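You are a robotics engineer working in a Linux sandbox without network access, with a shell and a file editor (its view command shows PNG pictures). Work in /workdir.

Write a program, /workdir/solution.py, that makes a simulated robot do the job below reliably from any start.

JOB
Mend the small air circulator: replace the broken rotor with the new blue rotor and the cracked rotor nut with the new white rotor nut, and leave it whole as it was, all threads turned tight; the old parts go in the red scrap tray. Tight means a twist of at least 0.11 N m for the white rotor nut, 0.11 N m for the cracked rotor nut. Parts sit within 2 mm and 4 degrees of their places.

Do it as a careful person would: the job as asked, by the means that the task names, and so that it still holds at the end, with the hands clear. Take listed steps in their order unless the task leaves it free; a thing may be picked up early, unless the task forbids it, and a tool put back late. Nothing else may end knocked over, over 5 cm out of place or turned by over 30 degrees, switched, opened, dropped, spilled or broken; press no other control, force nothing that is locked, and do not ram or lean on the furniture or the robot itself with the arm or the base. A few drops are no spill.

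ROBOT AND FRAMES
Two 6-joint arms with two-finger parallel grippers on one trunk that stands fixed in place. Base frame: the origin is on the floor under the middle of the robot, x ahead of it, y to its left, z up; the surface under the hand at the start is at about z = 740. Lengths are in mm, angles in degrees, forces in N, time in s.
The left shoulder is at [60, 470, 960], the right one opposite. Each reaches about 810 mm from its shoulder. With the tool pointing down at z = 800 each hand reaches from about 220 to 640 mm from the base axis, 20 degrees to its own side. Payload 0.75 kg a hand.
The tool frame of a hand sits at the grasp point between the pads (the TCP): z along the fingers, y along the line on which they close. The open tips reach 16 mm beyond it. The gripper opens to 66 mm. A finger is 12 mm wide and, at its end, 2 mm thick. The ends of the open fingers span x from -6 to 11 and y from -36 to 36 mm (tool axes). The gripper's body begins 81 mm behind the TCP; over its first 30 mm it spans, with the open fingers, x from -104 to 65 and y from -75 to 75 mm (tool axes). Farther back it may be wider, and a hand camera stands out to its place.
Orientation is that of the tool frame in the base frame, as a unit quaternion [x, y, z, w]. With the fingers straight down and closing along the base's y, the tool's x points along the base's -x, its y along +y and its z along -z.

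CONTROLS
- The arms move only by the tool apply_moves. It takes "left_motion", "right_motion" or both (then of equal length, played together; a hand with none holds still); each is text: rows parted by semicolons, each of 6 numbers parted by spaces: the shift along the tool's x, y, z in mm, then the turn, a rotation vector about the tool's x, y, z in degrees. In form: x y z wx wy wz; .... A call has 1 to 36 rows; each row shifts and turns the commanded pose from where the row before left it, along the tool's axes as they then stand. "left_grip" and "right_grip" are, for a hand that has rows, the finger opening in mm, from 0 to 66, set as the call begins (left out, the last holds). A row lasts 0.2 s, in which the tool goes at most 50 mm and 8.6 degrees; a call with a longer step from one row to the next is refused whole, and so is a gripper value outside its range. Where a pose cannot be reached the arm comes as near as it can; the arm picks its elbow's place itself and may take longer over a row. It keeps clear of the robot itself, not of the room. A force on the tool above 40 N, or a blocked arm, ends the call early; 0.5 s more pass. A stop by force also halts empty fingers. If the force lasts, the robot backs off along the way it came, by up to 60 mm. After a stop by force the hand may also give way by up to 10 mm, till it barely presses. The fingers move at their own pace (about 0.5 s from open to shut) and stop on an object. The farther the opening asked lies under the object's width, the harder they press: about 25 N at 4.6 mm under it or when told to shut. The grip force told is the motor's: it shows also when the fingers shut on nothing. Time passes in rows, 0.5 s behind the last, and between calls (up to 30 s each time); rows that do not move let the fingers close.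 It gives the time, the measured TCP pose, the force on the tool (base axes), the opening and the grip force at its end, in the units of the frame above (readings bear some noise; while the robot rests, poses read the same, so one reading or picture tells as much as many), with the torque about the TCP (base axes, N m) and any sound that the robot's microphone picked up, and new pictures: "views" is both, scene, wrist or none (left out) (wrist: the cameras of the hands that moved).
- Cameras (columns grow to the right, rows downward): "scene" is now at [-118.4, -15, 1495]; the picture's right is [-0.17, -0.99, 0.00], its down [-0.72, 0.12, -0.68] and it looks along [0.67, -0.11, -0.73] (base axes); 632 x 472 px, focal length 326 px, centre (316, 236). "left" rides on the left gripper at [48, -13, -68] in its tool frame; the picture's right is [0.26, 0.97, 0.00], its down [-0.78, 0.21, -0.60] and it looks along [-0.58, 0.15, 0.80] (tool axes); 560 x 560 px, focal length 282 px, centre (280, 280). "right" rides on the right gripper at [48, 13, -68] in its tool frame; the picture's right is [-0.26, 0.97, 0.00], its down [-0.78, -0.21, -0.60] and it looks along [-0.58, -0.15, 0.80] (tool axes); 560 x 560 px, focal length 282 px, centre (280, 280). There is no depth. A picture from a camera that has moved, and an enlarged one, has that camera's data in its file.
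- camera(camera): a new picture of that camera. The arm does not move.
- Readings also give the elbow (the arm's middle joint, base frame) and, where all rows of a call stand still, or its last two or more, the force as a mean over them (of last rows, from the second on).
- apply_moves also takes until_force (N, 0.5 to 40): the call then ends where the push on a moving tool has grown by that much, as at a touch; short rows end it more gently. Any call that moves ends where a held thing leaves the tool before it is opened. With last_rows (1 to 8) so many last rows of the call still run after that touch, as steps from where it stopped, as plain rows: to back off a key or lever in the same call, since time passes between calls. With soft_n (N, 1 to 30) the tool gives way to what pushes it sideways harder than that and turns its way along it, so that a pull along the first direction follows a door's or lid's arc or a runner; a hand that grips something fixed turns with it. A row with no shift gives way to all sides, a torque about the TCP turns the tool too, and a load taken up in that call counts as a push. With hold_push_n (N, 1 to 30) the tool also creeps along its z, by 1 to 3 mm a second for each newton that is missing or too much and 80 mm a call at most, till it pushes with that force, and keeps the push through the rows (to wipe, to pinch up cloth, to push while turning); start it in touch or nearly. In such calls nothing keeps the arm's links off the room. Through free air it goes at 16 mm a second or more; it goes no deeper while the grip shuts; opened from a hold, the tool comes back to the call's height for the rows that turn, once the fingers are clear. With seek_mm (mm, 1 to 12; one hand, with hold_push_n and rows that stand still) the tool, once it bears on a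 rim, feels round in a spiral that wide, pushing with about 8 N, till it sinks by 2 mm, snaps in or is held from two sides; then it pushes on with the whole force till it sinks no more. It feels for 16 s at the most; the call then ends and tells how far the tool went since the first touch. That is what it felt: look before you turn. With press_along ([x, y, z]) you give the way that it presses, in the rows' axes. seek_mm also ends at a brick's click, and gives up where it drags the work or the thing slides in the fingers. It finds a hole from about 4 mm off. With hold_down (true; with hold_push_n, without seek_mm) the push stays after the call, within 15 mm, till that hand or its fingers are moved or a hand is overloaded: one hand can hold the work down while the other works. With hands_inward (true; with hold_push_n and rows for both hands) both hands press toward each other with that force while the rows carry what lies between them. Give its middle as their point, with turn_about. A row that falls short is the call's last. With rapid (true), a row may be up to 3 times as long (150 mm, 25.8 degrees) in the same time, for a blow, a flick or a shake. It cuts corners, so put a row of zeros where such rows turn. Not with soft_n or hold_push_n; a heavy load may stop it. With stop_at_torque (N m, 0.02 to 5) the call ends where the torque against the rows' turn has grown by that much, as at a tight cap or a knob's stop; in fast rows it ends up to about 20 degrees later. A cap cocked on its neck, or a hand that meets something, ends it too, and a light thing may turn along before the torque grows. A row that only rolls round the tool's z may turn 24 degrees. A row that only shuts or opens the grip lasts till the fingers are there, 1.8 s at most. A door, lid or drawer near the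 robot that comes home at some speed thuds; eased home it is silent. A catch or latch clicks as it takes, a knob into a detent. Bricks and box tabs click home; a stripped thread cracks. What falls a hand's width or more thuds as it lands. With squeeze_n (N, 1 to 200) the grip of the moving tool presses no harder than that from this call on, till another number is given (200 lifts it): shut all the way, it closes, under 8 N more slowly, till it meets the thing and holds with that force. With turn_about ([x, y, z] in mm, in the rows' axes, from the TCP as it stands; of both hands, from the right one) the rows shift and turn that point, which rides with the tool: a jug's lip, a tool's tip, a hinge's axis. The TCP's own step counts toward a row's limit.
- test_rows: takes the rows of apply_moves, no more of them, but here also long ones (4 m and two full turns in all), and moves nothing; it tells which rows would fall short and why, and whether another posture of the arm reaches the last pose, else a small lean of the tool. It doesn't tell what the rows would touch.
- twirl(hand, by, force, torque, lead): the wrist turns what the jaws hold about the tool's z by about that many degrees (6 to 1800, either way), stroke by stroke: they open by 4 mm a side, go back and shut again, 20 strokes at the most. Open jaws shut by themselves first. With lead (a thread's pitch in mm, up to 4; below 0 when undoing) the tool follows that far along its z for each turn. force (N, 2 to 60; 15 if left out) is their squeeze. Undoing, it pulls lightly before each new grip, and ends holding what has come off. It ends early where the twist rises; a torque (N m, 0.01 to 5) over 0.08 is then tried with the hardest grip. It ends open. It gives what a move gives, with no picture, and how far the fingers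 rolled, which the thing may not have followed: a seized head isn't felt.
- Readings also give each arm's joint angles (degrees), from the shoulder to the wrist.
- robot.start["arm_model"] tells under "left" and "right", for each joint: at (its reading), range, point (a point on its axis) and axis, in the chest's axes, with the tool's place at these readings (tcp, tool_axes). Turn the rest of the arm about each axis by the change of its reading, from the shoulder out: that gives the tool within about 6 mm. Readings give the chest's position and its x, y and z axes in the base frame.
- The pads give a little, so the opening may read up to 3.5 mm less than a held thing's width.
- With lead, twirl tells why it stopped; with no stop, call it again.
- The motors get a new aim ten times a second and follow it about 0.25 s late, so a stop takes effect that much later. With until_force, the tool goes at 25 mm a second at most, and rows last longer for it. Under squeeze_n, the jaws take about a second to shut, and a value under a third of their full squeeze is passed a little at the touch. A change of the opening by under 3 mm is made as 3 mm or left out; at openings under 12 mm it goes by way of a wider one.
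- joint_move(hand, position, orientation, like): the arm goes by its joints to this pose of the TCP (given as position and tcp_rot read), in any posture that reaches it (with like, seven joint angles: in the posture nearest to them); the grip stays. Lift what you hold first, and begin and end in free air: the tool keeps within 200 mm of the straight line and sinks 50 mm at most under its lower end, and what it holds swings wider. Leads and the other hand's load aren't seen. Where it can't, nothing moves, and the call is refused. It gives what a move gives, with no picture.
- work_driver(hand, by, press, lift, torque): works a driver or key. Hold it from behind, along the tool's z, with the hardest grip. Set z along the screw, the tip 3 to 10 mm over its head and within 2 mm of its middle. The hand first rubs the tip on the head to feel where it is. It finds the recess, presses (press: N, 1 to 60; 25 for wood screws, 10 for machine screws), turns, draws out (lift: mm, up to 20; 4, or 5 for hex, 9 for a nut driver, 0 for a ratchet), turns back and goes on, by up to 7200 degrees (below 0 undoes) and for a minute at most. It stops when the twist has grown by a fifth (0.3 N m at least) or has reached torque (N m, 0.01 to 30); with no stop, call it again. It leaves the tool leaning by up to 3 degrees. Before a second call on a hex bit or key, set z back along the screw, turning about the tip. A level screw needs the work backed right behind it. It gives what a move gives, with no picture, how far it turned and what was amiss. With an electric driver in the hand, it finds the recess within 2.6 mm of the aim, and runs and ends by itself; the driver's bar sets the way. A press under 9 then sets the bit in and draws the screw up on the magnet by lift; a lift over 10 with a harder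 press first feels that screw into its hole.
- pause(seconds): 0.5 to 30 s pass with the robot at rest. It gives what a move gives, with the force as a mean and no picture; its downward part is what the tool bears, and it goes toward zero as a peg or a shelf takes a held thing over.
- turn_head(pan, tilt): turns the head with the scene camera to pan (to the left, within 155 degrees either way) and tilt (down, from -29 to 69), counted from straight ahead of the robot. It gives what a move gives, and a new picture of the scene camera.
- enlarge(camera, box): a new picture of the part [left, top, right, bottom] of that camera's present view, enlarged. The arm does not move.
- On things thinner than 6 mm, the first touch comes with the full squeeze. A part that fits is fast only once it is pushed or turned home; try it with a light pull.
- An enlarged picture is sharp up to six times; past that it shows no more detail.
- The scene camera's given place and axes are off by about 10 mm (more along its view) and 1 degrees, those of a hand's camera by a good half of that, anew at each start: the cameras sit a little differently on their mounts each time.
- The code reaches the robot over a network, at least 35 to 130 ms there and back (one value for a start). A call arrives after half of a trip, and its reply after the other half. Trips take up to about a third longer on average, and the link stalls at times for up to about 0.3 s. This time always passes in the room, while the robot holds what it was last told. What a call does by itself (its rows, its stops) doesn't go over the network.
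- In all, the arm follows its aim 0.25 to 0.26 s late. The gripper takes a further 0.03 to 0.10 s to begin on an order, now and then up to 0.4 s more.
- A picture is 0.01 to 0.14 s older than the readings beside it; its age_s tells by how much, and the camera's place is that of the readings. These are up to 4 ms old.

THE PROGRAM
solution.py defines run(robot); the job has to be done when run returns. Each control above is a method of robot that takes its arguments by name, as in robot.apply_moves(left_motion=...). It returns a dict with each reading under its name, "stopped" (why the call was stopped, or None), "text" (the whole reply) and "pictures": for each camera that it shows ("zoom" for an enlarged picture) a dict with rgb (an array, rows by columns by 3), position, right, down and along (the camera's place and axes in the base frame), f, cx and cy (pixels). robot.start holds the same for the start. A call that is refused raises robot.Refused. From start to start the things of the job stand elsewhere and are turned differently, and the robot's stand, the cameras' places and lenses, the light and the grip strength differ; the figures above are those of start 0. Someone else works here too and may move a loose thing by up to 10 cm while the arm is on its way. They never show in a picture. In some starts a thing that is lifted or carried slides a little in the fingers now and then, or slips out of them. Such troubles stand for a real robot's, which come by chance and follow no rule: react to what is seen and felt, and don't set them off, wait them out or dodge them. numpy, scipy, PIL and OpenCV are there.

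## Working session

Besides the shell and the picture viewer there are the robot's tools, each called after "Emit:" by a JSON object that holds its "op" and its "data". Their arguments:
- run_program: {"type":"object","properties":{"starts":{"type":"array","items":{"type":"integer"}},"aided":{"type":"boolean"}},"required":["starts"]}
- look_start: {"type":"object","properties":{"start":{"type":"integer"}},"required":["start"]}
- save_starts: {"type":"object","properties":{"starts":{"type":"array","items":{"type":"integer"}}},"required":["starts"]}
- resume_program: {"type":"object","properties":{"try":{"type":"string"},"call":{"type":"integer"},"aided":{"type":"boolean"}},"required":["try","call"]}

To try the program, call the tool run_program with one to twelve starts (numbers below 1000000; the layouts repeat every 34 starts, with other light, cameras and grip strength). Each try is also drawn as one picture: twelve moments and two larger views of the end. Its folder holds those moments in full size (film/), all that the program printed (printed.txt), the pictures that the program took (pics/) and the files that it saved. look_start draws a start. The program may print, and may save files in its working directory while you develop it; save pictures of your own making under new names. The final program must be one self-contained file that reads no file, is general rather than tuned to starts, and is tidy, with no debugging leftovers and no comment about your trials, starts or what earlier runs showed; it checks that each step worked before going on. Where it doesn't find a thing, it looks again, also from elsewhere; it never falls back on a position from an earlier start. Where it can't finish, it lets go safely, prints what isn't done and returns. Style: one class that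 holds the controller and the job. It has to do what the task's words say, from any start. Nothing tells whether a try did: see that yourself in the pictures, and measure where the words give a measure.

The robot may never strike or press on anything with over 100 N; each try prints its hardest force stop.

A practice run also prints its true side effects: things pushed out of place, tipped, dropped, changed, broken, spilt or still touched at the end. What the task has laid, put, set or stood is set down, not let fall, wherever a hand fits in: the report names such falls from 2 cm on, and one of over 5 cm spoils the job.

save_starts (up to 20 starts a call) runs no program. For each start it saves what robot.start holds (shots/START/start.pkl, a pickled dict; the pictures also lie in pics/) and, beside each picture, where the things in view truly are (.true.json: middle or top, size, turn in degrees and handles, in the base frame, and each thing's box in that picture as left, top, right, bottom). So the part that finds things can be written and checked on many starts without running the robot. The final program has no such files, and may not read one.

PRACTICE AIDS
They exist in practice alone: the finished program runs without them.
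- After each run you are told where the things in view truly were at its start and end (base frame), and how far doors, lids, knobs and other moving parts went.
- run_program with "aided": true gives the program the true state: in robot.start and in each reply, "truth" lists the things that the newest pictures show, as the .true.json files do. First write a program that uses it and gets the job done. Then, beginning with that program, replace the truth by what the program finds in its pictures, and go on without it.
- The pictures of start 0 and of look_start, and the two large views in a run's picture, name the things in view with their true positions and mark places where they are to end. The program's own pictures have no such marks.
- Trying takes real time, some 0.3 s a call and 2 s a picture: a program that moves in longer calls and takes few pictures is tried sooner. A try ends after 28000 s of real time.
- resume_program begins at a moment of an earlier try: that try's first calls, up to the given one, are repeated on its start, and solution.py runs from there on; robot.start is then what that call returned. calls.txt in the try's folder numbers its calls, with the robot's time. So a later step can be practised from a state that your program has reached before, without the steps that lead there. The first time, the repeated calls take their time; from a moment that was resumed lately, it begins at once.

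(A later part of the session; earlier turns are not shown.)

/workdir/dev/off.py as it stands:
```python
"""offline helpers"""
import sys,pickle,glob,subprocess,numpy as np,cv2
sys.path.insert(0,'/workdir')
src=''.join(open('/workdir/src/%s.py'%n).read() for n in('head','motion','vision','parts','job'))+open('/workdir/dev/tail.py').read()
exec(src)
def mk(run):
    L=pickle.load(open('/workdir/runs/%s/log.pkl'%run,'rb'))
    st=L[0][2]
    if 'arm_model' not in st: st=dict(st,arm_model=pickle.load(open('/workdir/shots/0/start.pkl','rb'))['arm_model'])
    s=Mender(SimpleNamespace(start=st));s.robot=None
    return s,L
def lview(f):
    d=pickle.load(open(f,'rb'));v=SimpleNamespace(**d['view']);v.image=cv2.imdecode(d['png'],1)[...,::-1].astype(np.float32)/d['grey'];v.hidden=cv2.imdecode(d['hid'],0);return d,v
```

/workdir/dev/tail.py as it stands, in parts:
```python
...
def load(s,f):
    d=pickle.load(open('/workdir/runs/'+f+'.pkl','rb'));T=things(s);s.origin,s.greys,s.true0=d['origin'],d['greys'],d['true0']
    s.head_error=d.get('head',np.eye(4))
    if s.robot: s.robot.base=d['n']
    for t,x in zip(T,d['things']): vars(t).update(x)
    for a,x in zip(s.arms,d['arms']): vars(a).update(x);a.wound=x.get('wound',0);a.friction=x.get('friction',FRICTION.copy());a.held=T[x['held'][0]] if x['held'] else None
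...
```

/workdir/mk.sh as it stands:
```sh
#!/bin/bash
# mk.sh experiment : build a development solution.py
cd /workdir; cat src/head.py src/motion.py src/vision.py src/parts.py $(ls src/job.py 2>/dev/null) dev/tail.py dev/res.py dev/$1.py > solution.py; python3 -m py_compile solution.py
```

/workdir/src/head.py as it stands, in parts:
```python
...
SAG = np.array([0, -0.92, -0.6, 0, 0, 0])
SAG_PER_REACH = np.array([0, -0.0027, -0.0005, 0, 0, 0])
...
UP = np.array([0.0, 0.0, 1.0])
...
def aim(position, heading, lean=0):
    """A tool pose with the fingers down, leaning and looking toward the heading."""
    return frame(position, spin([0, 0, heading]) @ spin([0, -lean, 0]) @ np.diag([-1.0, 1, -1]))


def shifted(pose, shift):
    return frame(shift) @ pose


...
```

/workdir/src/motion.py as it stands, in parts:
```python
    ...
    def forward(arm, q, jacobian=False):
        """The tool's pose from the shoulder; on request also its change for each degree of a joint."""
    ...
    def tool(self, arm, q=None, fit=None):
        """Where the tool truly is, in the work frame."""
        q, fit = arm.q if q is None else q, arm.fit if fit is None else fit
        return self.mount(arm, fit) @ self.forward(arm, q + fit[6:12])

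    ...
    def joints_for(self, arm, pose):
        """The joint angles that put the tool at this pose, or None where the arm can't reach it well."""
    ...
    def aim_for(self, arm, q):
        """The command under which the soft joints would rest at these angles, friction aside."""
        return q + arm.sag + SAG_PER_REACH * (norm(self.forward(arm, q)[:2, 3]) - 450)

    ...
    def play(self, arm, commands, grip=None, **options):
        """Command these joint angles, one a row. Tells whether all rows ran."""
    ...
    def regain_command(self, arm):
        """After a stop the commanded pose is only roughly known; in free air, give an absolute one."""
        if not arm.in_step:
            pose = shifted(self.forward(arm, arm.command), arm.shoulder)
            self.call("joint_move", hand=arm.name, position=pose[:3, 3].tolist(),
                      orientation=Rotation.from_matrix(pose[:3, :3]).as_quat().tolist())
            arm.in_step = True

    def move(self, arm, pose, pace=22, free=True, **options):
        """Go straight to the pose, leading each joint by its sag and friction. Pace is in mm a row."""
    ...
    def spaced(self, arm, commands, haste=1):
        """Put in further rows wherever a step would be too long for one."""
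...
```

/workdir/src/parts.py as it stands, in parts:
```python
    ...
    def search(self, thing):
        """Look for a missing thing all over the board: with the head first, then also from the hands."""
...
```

```bash
cd /workdir && python3 - <<'E'
import numpy as np
np.set_printoptions(precision=2,suppress=True,linewidth=200)
R=np.load('/workdir/dev/lags.npy');q=R[:,4:10];dq=R[:,10:16];lag=R[:,16:22];dc=R[:,22:28]
for lo,hi in ((30,40),(40,50),(50,60),(60,80),(80,100),(100,150)):
    m=(R[:,3]==1)&(q[:,2]>lo)&(q[:,2]<=hi)&(abs(R[:,31])<3)
    print(lo,hi,m.sum(),'elbow |dq| pct',np.percentile(abs(dq[m,2]),[25,50,75,90]),'mean',dq[m,2].mean().round(2),'j4',np.percentile(abs(dq[m,3]),[50,90]))
# calls with no command change at all
m=(abs(dc).max(1)<0.01)
print(m.sum(),np.percentile(abs(dq[m]),[50,90],axis=0))
m=(R[:,1]==9)&(R[:,0]==-1)&(R[:,2]>509)&(R[:,2]<531)|(R[:,1]==9)&(R[:,0]==-1)&(R[:,2]>568)&(R[:,2]<600)
for r in R[m]: print(int(r[2]),int(r[3]),'dc',r[[22,23,24,25,26]],'dq',r[[10,11,12,13,14]],'lag',r[[16,17,18,19,20]])
E
```

```text
30 40 202 elbow |dq| pct [0.09 0.22 0.47 0.76] mean -0.16 j4 [0.02 0.28]
40 50 498 elbow |dq| pct [0.02 0.1  0.29 0.54] mean -0.05 j4 [0.07 0.2 ]
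50 60 502 elbow |dq| pct [0.02 0.05 0.15 0.31] mean 0.01 j4 [0.08 0.19]
60 80 936 elbow |dq| pct [0.01 0.02 0.05 0.15] mean 0.01 j4 [0.02 0.19]
80 100 253 elbow |dq| pct [0.01 0.02 0.04 0.08] mean 0.01 j4 [0.07 0.2 ]
100 150 286 elbow |dq| pct [0.01 0.02 0.04 0.08] mean -0.01 j4 [0.1 0.5]
682 [[0.02 0.02 0.03 0.09 0.12 0.  ]
 [0.09 0.1  0.23 0.21 0.43 0.2 ]]
510 5 dc [-1.1   7.18  1.17  0.12 -8.49] dq [-0.77  7.34  0.96  0.41 -8.2 ] lag [-0.25  0.34 -0.73 -0.31  0.1 ]
511 1 dc [ 0.91 -1.13 -0.63  0.    0.79] dq [ 0.55 -0.17 -0.05 -0.22  0.57] lag [ 0.11 -0.61 -1.31 -0.09  0.32]
512 1 dc [-0.98  1.15  0.    0.   -0.36] dq [-0.22  0.03  0.06 -0.27 -0.65] lag [-0.65  0.51 -1.37  0.18  0.6 ]
513 1 dc [ 0.43 -0.59 -0.   -0.    0.  ] dq [ 0.01  0.   -0.01  0.1   0.09] lag [-0.24 -0.08 -1.36  0.08  0.51]
514 1 dc [-0. -0. -0. -0.  0.] dq [-0.04  0.03 -0.02 -0.21  0.18] lag [-0.2  -0.1  -1.33  0.29  0.33]
515 4 dc [ 0.16 -6.08 -1.36 -0.12  6.56] dq [ 0.01 -5.63 -1.02  0.4   6.62] lag [-0.05 -0.55 -1.67 -0.24  0.26]
516 9 dc [  0.18 -19.57 -12.12   0.38  31.67] dq [  0.57 -20.11 -11.86  -0.02  31.67] lag [-0.44 -0.01 -1.93  0.16  0.27]
517 18 dc [ 21.98  51.64 -69.64   0.02  18.31] dq [ 21.63  51.05 -68.6    0.02  17.62] lag [-0.09  0.58 -2.97  0.16  0.95]
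518 5 dc [-0.87  2.09  6.13 -0.   -7.26] dq [-0.4   2.33  4.79  0.1  -7.03] lag [-0.57  0.34 -1.63  0.06  0.71]
521 3 dc [ 1.07  0.46  1.   -0.37 -1.81] dq [ 0.5   0.61  1.02 -0.3  -1.79] lag [ 0.    0.19 -1.65 -0.01  0.69]
522 1 dc [-0.81 -0.51 -0.51 -0.   -0.21] dq [-0.24  0.01 -0.29 -0.02  0.4 ] lag [-0.57 -0.33 -1.87  0.    0.08]
523 1 dc [ 0.86  0.72 -0.29  0.    0.18] dq [ 0.18  0.05 -0.14 -0.01 -0.51] lag [ 0.11  0.35 -2.03  0.01  0.77]
524 1 dc [-0.79  0.12 -0.    0.    0.43] dq [-0.02  0.5  -0.12  0.03  0.73] lag [-0.66 -0.03 -1.91 -0.02  0.47]
525 1 dc [-0.06 -1.14 -0.26  0.   -0.1 ] dq [-0.23 -0.02 -0.01 -0.01 -0.2 ] lag [-0.49 -1.14 -2.15 -0.01  0.57]
526 1 dc [ 0.78 -0.07 -0.    0.    0.2 ] dq [ 0.19  0.02 -0.1  -0.01  0.39] lag [ 0.11 -1.23 -2.05 -0.    0.38]
527 1 dc [-0.67 -0.02  0.   -0.   -0.13] dq [-0.1  -0.01 -0.01  0.1  -0.  ] lag [-0.46 -1.24 -2.04 -0.1   0.25]
528 1 dc [ 0.61  1.55  0.    0.   -0.1 ] dq [ 0.13  0.   -0.02 -0.19 -0.57] lag [ 0.03  0.3  -2.02  0.09  0.72]
529 1 dc [-0.21  0.83  0.    0.   -0.3 ] dq [ 0.07  0.36  0.01 -0.01 -0.22] lag [-0.25  0.77 -2.04  0.1   0.64]
530 1 dc [ 0.   -2.47 -0.   -0.    0.17] dq [ 0.03 -0.31 -0.03  0.01  0.08] lag [-0.28 -1.39 -2.01  0.09  0.73]
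570 3 dc [ 0.39  0.67  1.07 -0.   -1.63] dq [-0.02  0.63  1.23 -0.01 -1.8 ] lag [ 0.16  0.31 -1.32 -0.12  0.74]
571 1 dc [-0.01  0.1  -0.44 -0.   -0.67] dq [ 0.    0.33  0.01 -0.2  -0.36] lag [ 0.15  0.08 -1.78  0.07  0.43]
572 1 dc [ 0.23 -1.18 -0.    0.    0.4 ] dq [ 0.27  0.01 -0.01  0.09  0.15] lag [ 0.11 -1.11 -1.77 -0.01  0.68]
573 1 dc [-0.38  1.69  0.    0.   -0.16] dq [-0.07  0.45  0.08  0.01 -0.13] lag [-0.2   0.13 -1.85 -0.03  0.65]
574 1 dc [ 0.34  1.03 -0.   -0.   -0.8 ] dq [ 0.02  0.53 -0.06 -0.03 -0.55] lag [ 0.11  0.63 -1.78  0.    0.41]
575 1 dc [-0.38 -2.32 -0.   -0.    0.62] dq [ 0.02 -0.78 -0.01 -0.09  0.23] lag [-0.28 -0.91 -1.78  0.1   0.8 ]
576 1 dc [ 0.47 -0.46 -0.    0.    0.54] dq [ 0.16 -0.5   0.01  0.03  0.6 ] lag [ 0.02 -0.88 -1.78  0.07  0.74]
577 1 dc [-0.76  1.13  0.    0.   -0.19] dq [-0.24 -0.    0.01  0.08 -0.29] lag [-0.5   0.25 -1.8  -0.01  0.84]
578 1 dc [ 0.64  0.03 -0.    0.    0.2 ] dq [ 0.    0.   -0.01 -0.    0.19] lag [ 0.15  0.28 -1.78 -0.01  0.85]
579 1 dc [ 0.07  0.04 -0.    0.    0.11] dq [0.01 0.   0.03 0.01 0.22] lag [ 0.2   0.32 -1.82 -0.02  0.74]
580 1 dc [ 0.07  0.01 -0.    0.   -0.48] dq [ 0.    0.22 -0.04 -0.    0.17] lag [ 0.27  0.11 -1.78 -0.02  0.1 ]
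581 1 dc [ 0.07 -1.13 -0.   -0.   -0.14] dq [ 0.23 -0.01 -0.05 -0.03 -0.33] lag [ 0.11 -1.01 -1.73  0.01  0.28]
582 1 dc [-0.79  1.74  0.    0.    0.64] dq [-0.15  0.51  0.    0.02  0.4 ] lag [-0.53  0.22 -1.73 -0.01  0.52]
583 1 dc [ 0.33  1.08  0.   -0.   -1.2 ] dq [-0.1   0.59 -0.57 -0.5  -0.77] lag [-0.09  0.71 -1.17  0.49  0.1 ]
584 1 dc [-0.1  -2.36 -0.6  -0.5   1.  ] dq [-0.05 -0.43 -0.03 -0.02  0.69] lag [-0.14 -1.23 -1.74  0.01  0.41]
585 1 dc [ 0.75 -0.08  0.    0.    1.07] dq [ 0.26 -0.24  0.01  0.03  0.75] lag [ 0.35 -1.06 -1.75 -0.02  0.72]
586 1 dc [ 0.13 -0.05  0.   -0.   -0.23] dq [ 0.3   0.02 -0.04 -0.1   0.07] lag [ 0.17 -1.13 -1.71  0.08  0.43]
587 1 dc [-0.78 -0.03  0.   -0.   -0.  ] dq [-0.07 -0.06  0.03  0.01 -0.02] lag [-0.54 -1.11 -1.74  0.07  0.45]
588 1 dc [ 0.37 -0.05  0.    0.   -0.29] dq [-0.05 -0.26 -0.    0.28 -0.12] lag [-0.12 -0.9  -1.74 -0.21  0.28]
589 1 dc [-0.52  1.16  0.    0.    0.22] dq [-0.05 -0.02  0.04 -0.28  0.03] lag [-0.59  0.28 -1.78  0.07  0.47]
590 1 dc [ 0.89  0.04 -0.    0.   -0.  ] dq [ 0.25  0.04 -0.05 -0.12 -0.08] lag [ 0.05  0.29 -1.73  0.19  0.55]
591 1 dc [-0.71  0.73  0.    0.    0.28] dq [-0.34  0.61  0.06  0.33 -0.03] lag [-0.33  0.41 -1.78 -0.14  0.86]
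592 1 dc [ 0.46  1.04  0.   -0.   -1.3 ] dq [-0.03  0.62 -0.11 -0.41 -0.97] lag [ 0.17  0.83 -1.67  0.28  0.53]
593 1 dc [-0.41 -2.45 -0.    0.    0.54] dq [ 0.01 -0.47 -0.07  0.21  0.51] lag [-0.25 -1.14 -1.61  0.07  0.56]
594 1 dc [ 0.59 -0.26 -0.    0.    1.  ] dq [ 0.18 -0.43 -0.04 -0.11  0.69] lag [ 0.16 -0.97 -1.57  0.18  0.87]
595 1 dc [ 0.1   0.6   0.   -0.    0.15] dq [ 0.06 -0.01 -0.03  0.08  0.19] lag [ 0.21 -0.36 -1.54  0.1   0.83]
596 1 dc [-0.4   1.17  0.    0.   -0.28] dq [-0.05  0.59  0.04  0.02  0.09] lag [-0.14  0.22 -1.58  0.08  0.46]
597 1 dc [-0.    1.04  0.    0.   -1.14] dq [-0.19  0.67 -0.07 -0.2  -1.07] lag [ 0.05  0.6  -1.51  0.27  0.39]
598 1 dc [-0.24 -2.24 -0.26  0.    0.79] dq [-0.04 -0.37 -0.12  0.28  0.77] lag [-0.15 -1.27 -1.64 -0.01  0.4 ]
599 1 dc [ 0.66 -0.45 -0.    0.    0.93] dq [ 0.16 -0.72  0.01  0.12  0.81] lag [ 0.34 -1.   -1.65 -0.13  0.52]
```

```bash
cd /workdir && cat > dev/drift.py <<'E'
exec(open('/workdir/dev/off.py').read())
np.set_printoptions(precision=1,suppress=True,linewidth=220)
R=np.load('/workdir/dev/lags.npy')
s,L=mk('049_start9');arm=s.right
for st in map(int,sys.argv[1:]):
    A=R[(R[:,1]==st)&(R[:,0]==-1)];out=[]
    for r in A:
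        q=r[4:10];P,J=s.forward(arm,q,True);d=r[16:22]-(SAG+SAG_PER_REACH*(norm(P[:2,3])-450))
        out.append(np.r_[r[2],q[2],J[:3]@d,J[3:]@d,d])
    out=np.array(out);print(st)
    for k in range(0,len(out),25):
        b=out[k:k+25];print('%3d minq %3d'%(b[0,0],b[:,1].min()),'xyz',np.median(b[:,2:5],0),'rot',np.median(b[:,5:8],0),'j',np.median(b[:,8:],0))
E
python3 dev/drift.py 9 1 | cut -c1-150
```

```text
9
  4 minq  85 xyz [ 0.6 -0.5 -0.9] rot [0.1 0.  0. ] j [-0.1  0.1  0.1  0.1  0.  -0.2]
 54 minq  63 xyz [ 0.1  0.8 -0.2] rot [0.  0.2 0.1] j [ 0.1  0.1 -0.2  0.1  0.1 -0.1]
 83 minq  60 xyz [0.2 0.2 2. ] rot [ 0.1 -0.2  0.2] j [-0.1 -0.3 -0.1 -0.   0.3 -0. ]
110 minq  84 xyz [0.2 0.9 0.6] rot [-0.1  0.   0.1] j [ 0.2  0.1 -0.4 -0.1  0.3  0. ]
144 minq  89 xyz [ 0.  -0.3  1. ] rot [-0.1  0.1 -0. ] j [-0.  -0.  -0.2 -0.1  0.3  0.1]
172 minq  89 xyz [ 1.  -0.9  2. ] rot [-0.1 -0.  -0. ] j [-0.1 -0.1 -0.3 -0.1  0.3 -0.2]
200 minq  90 xyz [ 1.4 -1.   1.9] rot [-0.  -0.1 -0.1] j [-0.2 -0.1 -0.3 -0.1  0.4 -0. ]
228 minq  67 xyz [ 4.  -0.6  0.9] rot [-0.2  0.  -0.1] j [-0.3  0.2 -0.6 -0.   0.5 -0.3]
295 minq  38 xyz [ 2.6 -0.4 -2.2] rot [-0.3  0.1  0. ] j [-0.3  0.7 -0.7 -0.   0.3 -0.3]
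324 minq  87 xyz [3.7 1.  5.6] rot [ 0.1 -0.3  0. ] j [-0.2 -0.3 -0.7 -0.2  0.4 -0.2]
351 minq  87 xyz [ 3.5 -0.3  1.3] rot [-0.  -0.1 -0. ] j [-0.3  0.2 -0.7 -0.1  0.3 -0.2]
381 minq  89 xyz [ 3.3 -0.9 -0.6] rot [-0.2  0.1 -0.1] j [-0.3  0.5 -0.7 -0.1  0.5 -0.2]
408 minq  90 xyz [ 3.4 -0.8  1.9] rot [-0.1 -0.  -0.2] j [-0.3  0.3 -0.8 -0.1  0.5 -0.1]
436 minq  90 xyz [ 0.7 -2.1 -8. ] rot [-0.7  0.9 -0.5] j [-0.3  1.2 -0.4 -0.   0.4  0.3]
462 minq  84 xyz [ 4.6 -0.5  1.9] rot [-0.2 -0.1 -0.3] j [-0.2  0.2 -0.9 -0.1  0.6  0.1]
490 minq  83 xyz [ 5.4 -0.8  0.8] rot [-0.1 -0.1 -0.3] j [-0.3  0.7 -1.2 -0.1  0.5 -0.1]
516 minq  61 xyz [ 4.8  0.8 -3.2] rot [-0.1  0.1 -0.2] j [-0.4  1.1 -1.4  0.   0.6 -0.2]
543 minq  58 xyz [ 2.1  0.9 -4.5] rot [-0.2  0.4 -0.1] j [-0.1  1.1 -1.2  0.   0.5 -0.2]
571 minq 103 xyz [ 4.1  2.6 -0.7] rot [-0.   0.1  0.1] j [ 0.1  0.9 -1.2  0.   0.6 -0.1]
596 minq 101 xyz [ 3.1  1.  -2.8] rot [-0.2  0.4 -0. ] j [-0.1  1.  -1.   0.1  0.5  0. ]
621 minq  98 xyz [4.  2.4 1.4] rot [ 0.1 -0.1  0.2] j [ 0.1  0.5 -1.2  0.1  0.5 -0.2]
1
  4 minq  59 xyz [ 0.3 -0.1 -0.7] rot [ 0.1  0.1 -0. ] j [-0.2  0.4 -0.1  0.  -0.1 -0.1]
 54 minq  79 xyz [ 0.2 -0.3  1.2] rot [ 0.  -0.2  0.1] j [-0.  -0.3 -0.1 -0.1  0.  -0. ]
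 81 minq  35 xyz [ 1.6 -1.2  1.4] rot [-0.  -0.  -0.1] j [-0.2 -0.3  0.3 -0.  -0.1 -0.1]
108 minq  34 xyz [ 0.8  0.1 -0.9] rot [ 0.1  0.2 -0. ] j [-0.1  0.3 -0.   0.  -0.1 -0.1]
138 minq  60 xyz [0.4 0.4 1. ] rot [ 0.1 -0.2 -0. ] j [ 0.   0.  -0.2 -0.   0.   0. ]
169 minq  63 xyz [-0.2  1.1 -0.5] rot [-0.   0.1  0. ] j [ 0.1  0.2 -0.3 -0.   0.1  0. ]
197 minq  63 xyz [-0.5  0.9  0.9] rot [-0.1  0.1  0.1] j [ 0.1  0.1 -0.3  0.1  0.3 -0.1]
226 minq  61 xyz [-0.3  1.5  1.9] rot [-0.1  0.1  0. ] j [ 0.   0.1 -0.4  0.1  0.5  0. ]
255 minq  57 xyz [-0.6  0.8 -3.3] rot [-0.2  0.2  0. ] j [ 0.1  0.4 -0.4  0.1  0.3  0. ]
341 minq  61 xyz [-1.4  1.9 -0.1] rot [-0.   0.1  0.1] j [ 0.2  0.4 -0.5  0.   0.3  0.2]
371 minq  61 xyz [-1.5  1.2 -0.5] rot [-0.1  0.1  0.2] j [ 0.2  0.2 -0.2  0.1  0.1 -0. ]
399 minq  61 xyz [-1.9  2.   3.5] rot [ 0.1 -0.1  0.1] j [ 0.2 -0.2 -0.3  0.2  0.2  0.1]
427 minq  62 xyz [ -4.7   0.1 -10.1] rot [-1.1  1.1 -0.3] j [ 0.3  1.1 -0.2  0.1  0.5  0.6]
453 minq  60 xyz [-1.4  0.5  2.4] rot [-0.2  0.1 -0. ] j [ 0.2  0.1 -0.4  0.1  0.6  0.4]
481 minq  40 xyz [ 0.5  1.6 -2.8] rot [-0.6  0.4 -0. ] j [ 0.2  0.6 -0.9  0.   0.8  0. ]
508 minq  37 xyz [-1.1  1.3  0.7] rot [-0.2  0.4 -0.1] j [ 0.1  0.6 -1.3  0.1  0.9 -0.1]
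535 minq  37 xyz [-1.   1.1  0.8] rot [-0.3  0.4  0. ] j [ 0.2  0.8 -0.9  0.1  0.8 -0.1]
```

```bash
cd /workdir && python3 - <<'E'
import pickle
L=pickle.load(open('runs/049_start20/log.pkl','rb'))
for i in (314,315):
    n,k,r,_=L[i];print(n,k if i==315 else '');print(r['text'][:900]);print([x for x in r])
import collections
c=collections.Counter()
import re,glob
for f in glob.glob('runs/049*/log.pkl'):
  L=pickle.load(open(f,'rb'))
  for n,k,r,_ in L:
    for l in r.get('text','').split('\n'):
        c[n+': '+re.sub(r'[-\d.]+','#',l)[:110]]+=1
for l,v in c.items():
    if not re.search(r': (left|right)_|chest|head pan|: t: ',l): print(v,l)
E
```

```text
apply_moves 
t: 479.0
left_position: [499.1, 98.2, 907.1]
left_tcp_rot: [0.458, 0.889, -0.021, 0.0]
left_wrist_force: [-8.7, 7.5, -0.9]
left_ft_torque: [-0.05, -0.04, 0.05]
left_finger_gap: 44.7
left_finger_force: 0.0
left_joint angles: [39.4, 52.1, 0.0, 36.0, 2.4, 91.4, -15.1]
left_elbow: [271.0, 296.2, 1096.9]
right_position: [330.3, -479.0, 991.5]
right_tcp_rot: [0.015, 1.0, 0.014, 0.016]
right_wrist_force: [0.3, 1.6, -3.0]
right_ft_torque: [-0.04, -0.08, -0.07]
right_finger_gap: 38.5
right_finger_force: 0.1
right_joint angles: [-3.2, -16.2, 0.0, 120.4, 1.8, 74.1, -1.9]
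right_elbow: [34.0, -469.0, 1264.9]
left joints allow a turn about the tool's z of: [160.0, -190.0]
chest position: [0.1, -0.0, 959.9]
chest axes: [[1.0, 0.0, 0.0], [0.0, 1.0, 0.0], [0.0, 0.0, 1.0]]
head pan, tilt: [-8.1, 49.9]
['stopped', 'text', 't', 'left_position', 'left_tcp_rot', 'left_wrist_force', 'left_ft_torque', 'left_finger_gap', 'left_finger_force', 'left_joint angles', 'left_elbow', 'right_position', 'right_tcp_rot', 'right_wrist_force', 'right_ft_torque', 'right_finger_gap', 'right_finger_force', 'right_joint angles', 'right_elbow', "left joints allow a turn about the tool's z of", 'chest position', 'chest axes', 'head pan, tilt', 'truth', 'pictures']
apply_moves {'left_motion': '0.995 -0.034 6.713 0.017 0.052 -0.125;0.595 0.271 14.307 0.058 0.207 -0.057;0.629 0.587 18.529 0.020 0.095 -0.093;0.499 0.712 19.345 -0.017 -0.010 -0.103;0.452 0.637 17.430 -0.021 -0.007 -0.092;0.323 0.471 12.062 -0.028 -0.002 -0.060;0.118 0.176 4.305 -0.013 0.000 -0.029', 'left_grip': 44.8}
t: 481.0
left_position: [497.8, 97.2, 820.1]
left_tcp_rot: [0.457, 0.889, -0.022, 0.004]
left_wrist_force: [0.9, -0.8, 3.1]
left_ft_torque: [0.07, 0.02, 0.07]
left_finger_gap: 44.7
left_finger_force: 0.0
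left_joint angles: [39.6, 54.6, 0.0, 48.0, 2.4, 76.5, -15.4]
left_elbow: [275.0, 292.3, 1085.1]
right_position: [330.3, -479.0, 991.5]
right_tcp_rot: [0.015, 1.0, 0.014, 0.016]
right_wrist_force: [-0.1, 2.1, -2.9]
right_ft_torque: [0.0, -0.03, -0.05]
right_finger_gap: 38.5
right_finger_force: 0.1
right_joint angles: [-3.2, -16.2, 0.0, 120.4, 1.8, 74.1, -1.9]
right_elbow: [34.0, -469.0, 1264.9]
left joints allow a turn about the tool's z of: [160.0, -190.0]
chest position: [0.1, -0.0, 959.9]
chest axes: [[1.0, 0.0, 0.0], [0.0, 1.0, 0.0], [0.0, 0.0, 1.0]]
head pan, tilt: [-8.1, 49.9]
['stopped', 'text', 't', 'left_position', 'left_tcp_rot', 'left_wrist_force', 'left_ft_torque', 'left_finger_gap', 'left_finger_force', 'left_joint angles', 'left_elbow', 'right_position', 'right_tcp_rot', 'right_wrist_force', 'right_ft_torque', 'right_finger_gap', 'right_finger_force', 'right_joint angles', 'right_elbow', "left joints allow a turn about the tool's z of", 'chest position', 'chest axes', 'head pan, tilt', 'truth', 'pictures']
440 apply_moves: left joints allow a turn about the tool's z of: [#, #]
4691 apply_moves: right joints allow a turn about the tool's z of: [#, #]
312 enlarge: # times; it has an f, cx and cy of its own
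502 camera: taken
25 apply_moves: heard: pop
6 apply_moves: heard: snap
3 apply_moves: heard: thud
2 apply_moves: stopped in row # (right hand): the held thing left the tool; the commanded pose is now the measured one
1 apply_moves: right hand out of reach, approached as far as the arm can: row # (row #: the arm is stretched; short by # mm a
```

```bash
cd /workdir && cat > dev/y3.py <<'E'
def main(s):
    np.set_printoptions(precision=2,suppress=True,linewidth=200)
    a=s.right;rng=np.random.default_rng(0)
    s.origin=np.array([0,0,749.])
    def cmds(q1,n): return list(np.linspace(a.command,q1,n+1)[1:])
    def go(q1,n=4,**o): s.play(a,s.spaced(a,cmds(q1,n),3 if o else 1),**o)
    def sync(): a.in_step=False;s.regain_command(a)
    def J(r,z): return s.aim_for(a,s.joints_for(a,aim(a.shoulder*[1,1,0]+[r,0,z],0)))
    q0=J(420,200)
    def probe(tag):
        P=[]
        for k in range(2):
            go(q0+[-2,-2,-2,-2,-2,-2],3);go(q0,4);P.append(s.now['right_position'])
        print(tag,np.array(P).ravel(),'lag',a.command-a.q)
    sync();go(q0,10);sync();probe('sync')
    for k in range(30): go(a.command,1)
    probe('30 zero');sync();probe('sync')
    for k in range(40): go(q0+rng.normal(size=6)*[.4,.7,0,0,.4,0],1)
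    probe('40 creeps');sync();probe('sync')
    for k in range(5): go(J(300,260)+[-30,0,0,0,0,40],12);go(q0,12)
    probe('10 big');sync();probe('sync')
    for k in range(5): go(q0+[0,0,0,0,0,130],6,rapid=True);go(q0-[0,0,0,0,0,130],12,rapid=True)
    probe('10 twist');sync();probe('sync')
    for k in range(5): go(J(578,130),10);go(q0,10)
    probe('10 far');sync();probe('sync')
    q1=J(578,130);go(q1,10)
    for k in range(30): go(q1+rng.normal(size=6)*[.4,.7,0,0,.4,0],1)
    go(q0,10);probe('30 far creeps');sync();probe('sync')
    P=aim(a.shoulder*[1,1,0]+[575,0,130],0);s.move(a,P);sync()
    for k in range(3):
        for dz in(-45,0):
            q=a.q;G=shifted(P,dz*UP);s.move(a,G,free=False);print(dz,'dq',a.q-q,'lag',a.command-a.q,'err',(s.tool(a)-G)[:3,3])
    for k in range(2):
        for dz in(-45,0):
            q=a.q;G=shifted(P,dz*UP);s.move(a,G,pace=5,free=False);print('slow',dz,'dq',a.q-q,'lag',a.command-a.q,'err',(s.tool(a)-G)[:3,3])
E
./mk.sh y3
```

```text
(no output)
```

Emit:
{"op": "run_program", "data": {"starts": [9,20], "aided": true}}

```text
start 9: the program ran to its end; ended at 270 s after 205 calls; force stops 0; side effects: none; picture: runs/050_start9/film.png
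truly, at the start (base frame, mm): blue rotor middle [470.0, -11.0, 763.0], turned -90.0 degrees; front guard middle [420.0, -185.0, 864.0], turned -90.0 degrees; white rotor nut middle [427.0, -346.0, 758.0], turned 66.0 degrees; guard pin middle [420.0, -93.0, 854.0], turned -90.0 degrees; guard pin middle [420.0, -277.0, 854.0], turned -90.0 degrees; broken rotor middle [413.0, -188.0, 835.0], turned -90.0 degrees; red scrap tray top [400.0, 169.0, 753.0], turned -90.0 degrees; small fan body middle [420.0, -185.0, 804.0], turned -90.0 degrees; fan parts board middle [400.0, -120.0, 750.0], turned -90.0 degrees; red scrap tray middle [400.0, 169.0, 760.0], turned -90.0 degrees; small air circulator leaflet middle [708.0, -196.0, 873.0], turned -97.0 degrees
truly, at the end (base frame, mm): blue rotor middle [470.0, -11.0, 763.0], turned -90.0 degrees; front guard middle [420.0, -185.0, 864.0], turned -90.0 degrees; white rotor nut middle [427.0, -346.0, 758.0], turned 66.0 degrees; guard pin middle [420.0, -93.0, 854.0], turned -90.0 degrees; broken rotor middle [413.0, -188.0, 835.0], turned -90.0 degrees; red scrap tray top [400.0, 169.0, 753.0], turned -90.0 degrees; small air circulator leaflet middle [708.0, -196.0, 873.0], turned -97.0 degrees; fan parts board middle [400.0, -120.0, 750.0], turned -90.0 degrees; small fan body middle [420.0, -185.0, 804.0], turned -90.0 degrees; red scrap tray middle [400.0, 169.0, 760.0], turned -90.0 degrees

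start 20: the program ran to its end; ended at 278 s after 205 calls; force stops 0; side effects: none; picture: runs/050_start20/film.png
truly, at the start (base frame, mm): blue rotor middle [499.0, 98.0, 763.0], turned -90.0 degrees; front guard middle [470.0, -85.0, 864.0], turned -90.0 degrees; white rotor nut middle [335.0, -107.0, 758.0], turned -148.0 degrees; guard pin middle [470.0, 7.0, 854.0], turned -90.0 degrees; guard pin middle [470.0, -177.0, 854.0], turned -90.0 degrees; broken rotor middle [463.0, -88.0, 835.0], turned -90.0 degrees; red scrap tray top [450.0, 269.0, 753.0], turned -90.0 degrees; small fan body middle [470.0, -85.0, 804.0], turned -90.0 degrees; fan parts board middle [450.0, -20.0, 750.0], turned -90.0 degrees; red scrap tray middle [450.0, 269.0, 760.0], turned -90.0 degrees
truly, at the end (base frame, mm): blue rotor middle [499.0, 98.0, 763.0], turned -90.0 degrees; front guard middle [470.0, -85.0, 864.0], turned -90.0 degrees; white rotor nut middle [335.0, -107.0, 758.0], turned -148.0 degrees; guard pin middle [470.0, 7.0, 854.0], turned -90.0 degrees; guard pin middle [470.0, -177.0, 854.0], turned -90.0 degrees; broken rotor middle [463.0, -88.0, 835.0], turned -90.0 degrees; red scrap tray top [450.0, 269.0, 753.0], turned -90.0 degrees; fan parts board middle [450.0, -20.0, 750.0], turned -90.0 degrees; small fan body middle [470.0, -85.0, 804.0], turned -90.0 degrees; red scrap tray middle [450.0, 269.0, 760.0], turned -90.0 degrees
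```

```bash
cd /workdir && cat runs/050*/out.txt | sed 's/  */ /g'
```

```text
sync [ 483. -472.9 955.1 482.1 -471.8 955.3] lag [ 0.2 -0.17 -0.32 0.1 0.21 0.06]
30 zero [ 483.3 -473.3 955.8 482.1 -473.9 955.6] lag [ 0.49 -0.25 -0.13 0.09 -0.06 0.36]
sync [ 482.8 -473.1 954.6 483. -472.3 954.4] lag [ 0.22 -0.39 -0.17 0.2 0.25 0.26]
40 creeps [ 482.4 -473.5 955.1 483.7 -472.2 955.7] lag [ 0.3 -0.52 0.28 -0. -0.17 0.16]
sync [ 483.1 -473.6 954.3 483.5 -472.1 955.5] lag [ 0.2 -0.49 0.19 0.19 -0.12 0.16]
10 big [ 483. -472.1 955.4 484.1 -471.6 954.7] lag [ 0.12 -0.63 0.24 0.21 -0.02 0.06]
sync [ 482.9 -472. 955.3 482.3 -473.6 954.5] lag [ 0.4 -0.34 -0.23 0.2 0.13 0.16]
10 twist [ 483.3 -471.9 956.5 483.1 -472.7 956.6] lag [ 0.23 -0.41 0.29 0.31 -0.37 0.46]
sync [ 482.6 -473.9 955.9 483.3 -473.2 955.7] lag [ 0.3 -0.23 -0.15 0.3 0.31 0.16]
10 far [ 482.2 -472.2 954.4 482.9 -472.6 954.6] lag [ 0.31 -0.45 -0.05 0.1 0.05 0.26]
sync [ 482.8 -472. 954.7 482.3 -473.3 955.7] lag [ 0.4 -0.23 -0.14 0.1 0.02 0.56]
30 far creeps [ 482.9 -473.1 955.4 482. -471.6 955. ] lag [ 0.12 -0.2 -0.33 0.21 0.18 0.36]
sync [ 483. -472.2 955.7 483.2 -473.1 954.9] lag [ 0.32 -0.44 0.01 0.21 0.06 0.16]
-45 dq [ 0.02 2.66 4.29 -0.09 -6.65 -0. ] lag [ 0.32 -0.81 -0.03 -0.11 -0.31 -0.17] err [ 0.88 -0.61 -1.69]
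0 dq [ 0.03 -1.45 -4.93 -0.13 6.49 0. ] lag [ 0.29 -2.22 -1.43 0.01 0.5 -0.29] err [ 1.07 -0.79 -6.4 ]
-45 dq [ 0.02 1.42 4.5 0.21 -6.3 -0. ] lag [ 0.27 -0.77 0.4 0. -0.5 -0.29] err [2.17 0.11 0.9 ]
0 dq [-0.01 -1.21 -5.32 -0.2 7.1 -0.1 ] lag [ 0.28 -2.43 -0.62 0.01 -0.29 -0.19] err [ 1.06 -0.69 -4.21]
-45 dq [-0. 1.24 5.45 0.3 -7.28 -0. ] lag [ 0.28 -0.81 0.27 -0.09 -0.32 0.31] err [ 2.19 0.31 -0.09]
0 dq [-0.01 -1.21 -5.3 -0.1 7.1 0. ] lag [ 0.29 -2.46 -0.76 -0.19 -0.11 0.31] err [ 1.09 -0.09 -5.29]
slow -45 dq [ 0. 1.12 5.53 -0.1 -6.98 0. ] lag [ 0.29 -0.71 0.05 -0.09 -0.44 0.31] err [ 1. -0.39 -0.29]
slow 0 dq [ 0.01 -1.42 -4.82 -0.1 6.58 -0. ] lag [ 0.27 -2.16 -1.47 0.09 0.28 0.31] err [ 0.29 -0.59 -5.9 ]
slow -45 dq [-0. 1.71 4.6 0.3 -6.6 -0. ] lag [ 0.28 -1. 0.27 -0.09 -0.42 0.31] err [ 1.39 0.41 -2.09]
slow 0 dq [-0.02 -1.87 -4.69 -0.21 6.75 0. ] lag [ 0.29 -2.01 -1.38 -0.09 0.14 0.31] err [ 0.33 -0.49 -3.92]
real time 156 cpu 2
sync [ 481.8 -473.5 955.4 482.1 -473.1 954.9] lag [ 0.38 -0.41 -0.04 0.09 -0.18 0.16]
30 zero [ 482.2 -472. 955.8 484.1 -472.3 956.5] lag [ 0.31 -0.48 0.37 0. -0.19 0.06]
sync [ 481.5 -471.5 954.5 482.6 -473. 955.4] lag [ 0.37 -0.15 -0.32 0.08 0.35 0.56]
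40 creeps [ 483. -472.4 956.2 485. -473.6 956.5] lag [ 0.4 -0.66 0.63 0.2 -0.31 0.06]
sync [ 482.8 -471.5 953.9 482. -472.3 955.6] lag [ 0.22 -0.09 -0.38 0.21 0.25 0.26]
10 big [ 482.1 -471.8 954.2 482.1 -473. 955. ] lag [ 0.35 -0.2 -0.33 0.12 0.22 0.06]
sync [ 482.4 -472.1 956.5 482.8 -472.6 956.2] lag [ 0.27 -0.18 -0.12 0.18 0.12 0.16]
10 twist [ 482.8 -473.1 955.6 482.7 -472.2 956.2] lag [ 0.24 -0.29 0.04 0.12 -0.14 0.06]
sync [ 483. -472.8 955.2 482.7 -473.1 954.9] lag [ 0.32 -0.49 0.08 0.21 -0.18 0.16]
10 far [ 483. -473.1 954. 483.2 -473.1 955.2] lag [ 0.38 -0.25 -0.21 0.09 0.36 0.36]
sync [ 482.9 -473.2 955.3 482.1 -472. 955.2] lag [ 0.19 -0.18 -0.32 0.19 0.21 0.16]
30 far creeps [ 483.1 -473.4 955.9 482.3 -473.7 955.7] lag [ 0.45 -0.18 -0.22 0.12 0.12 0.36]
sync [ 482.6 -472.9 954.9 483. -473.5 955.5] lag [ 0.46 -0.41 0.07 0.02 -0.08 0.56]
-45 dq [ 0.08 1.31 6.56 -0.21 -7.75 0.1 ] lag [ 0.36 -0.38 -0.45 -0.1 0.29 0.21] err [-0.51 -1.1 0.21]
0 dq [-0. -0.95 -5.9 -0.1 7.43 0.1 ] lag [ 0.36 -2.3 -0.89 0.01 0.16 -0.3 ] err [-0.58 -1.5 -4.61]
-45 dq [ 0.1 1.2 5.72 0.1 -7.18 -0.1 ] lag [ 0.27 -0.63 -0.27 0.1 0.04 -0.29] err [-1.17 -0.19 -1.42]
0 dq [ 0. -1.15 -5.65 0.1 7.42 -0.1 ] lag [ 0.26 -2.35 -0.96 0. -0.07 -0.19] err [-1.74 0.2 -5.49]
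-45 dq [ 0.03 1.16 5.49 -0.19 -7.18 0.1 ] lag [ 0.23 -0.64 -0.11 -0.01 -0.2 0.2 ] err [-1.32 -0.11 -0.7 ]
0 dq [-0. -1. -5.69 0.1 7.31 -0.1 ] lag [ 0.05 -2.51 -0.77 0.09 -0.2 -0.1 ] err [-1.71 0.19 -6.1 ]
slow -45 dq [ 0. 1.08 5.54 -0.1 -7.25 0.3 ] lag [-0.11 -0.72 0.04 0.12 -0.26 0.01] err [-1.07 -0.11 -0.72]
slow 0 dq [ 0. -1.27 -5.31 0.1 7.08 0. ] lag [-0.28 -2.31 -0.99 0.09 -0.04 -0.49] err [-1.69 0.29 -5.31]
slow -45 dq [-0.04 1.31 5.23 -0.22 -6.98 -0.1 ] lag [-0.23 -0.76 0.12 0.21 -0.36 -0.39] err [-1.17 -0.89 -0.71]
slow 0 dq [ 0. -1.48 -5. 0.2 6.89 -0.1 ] lag [-0.06 -2.15 -1.22 0.1 0.05 -0.29] err [-1.98 -0.19 -4.8 ]
real time 153 cpu 2
```

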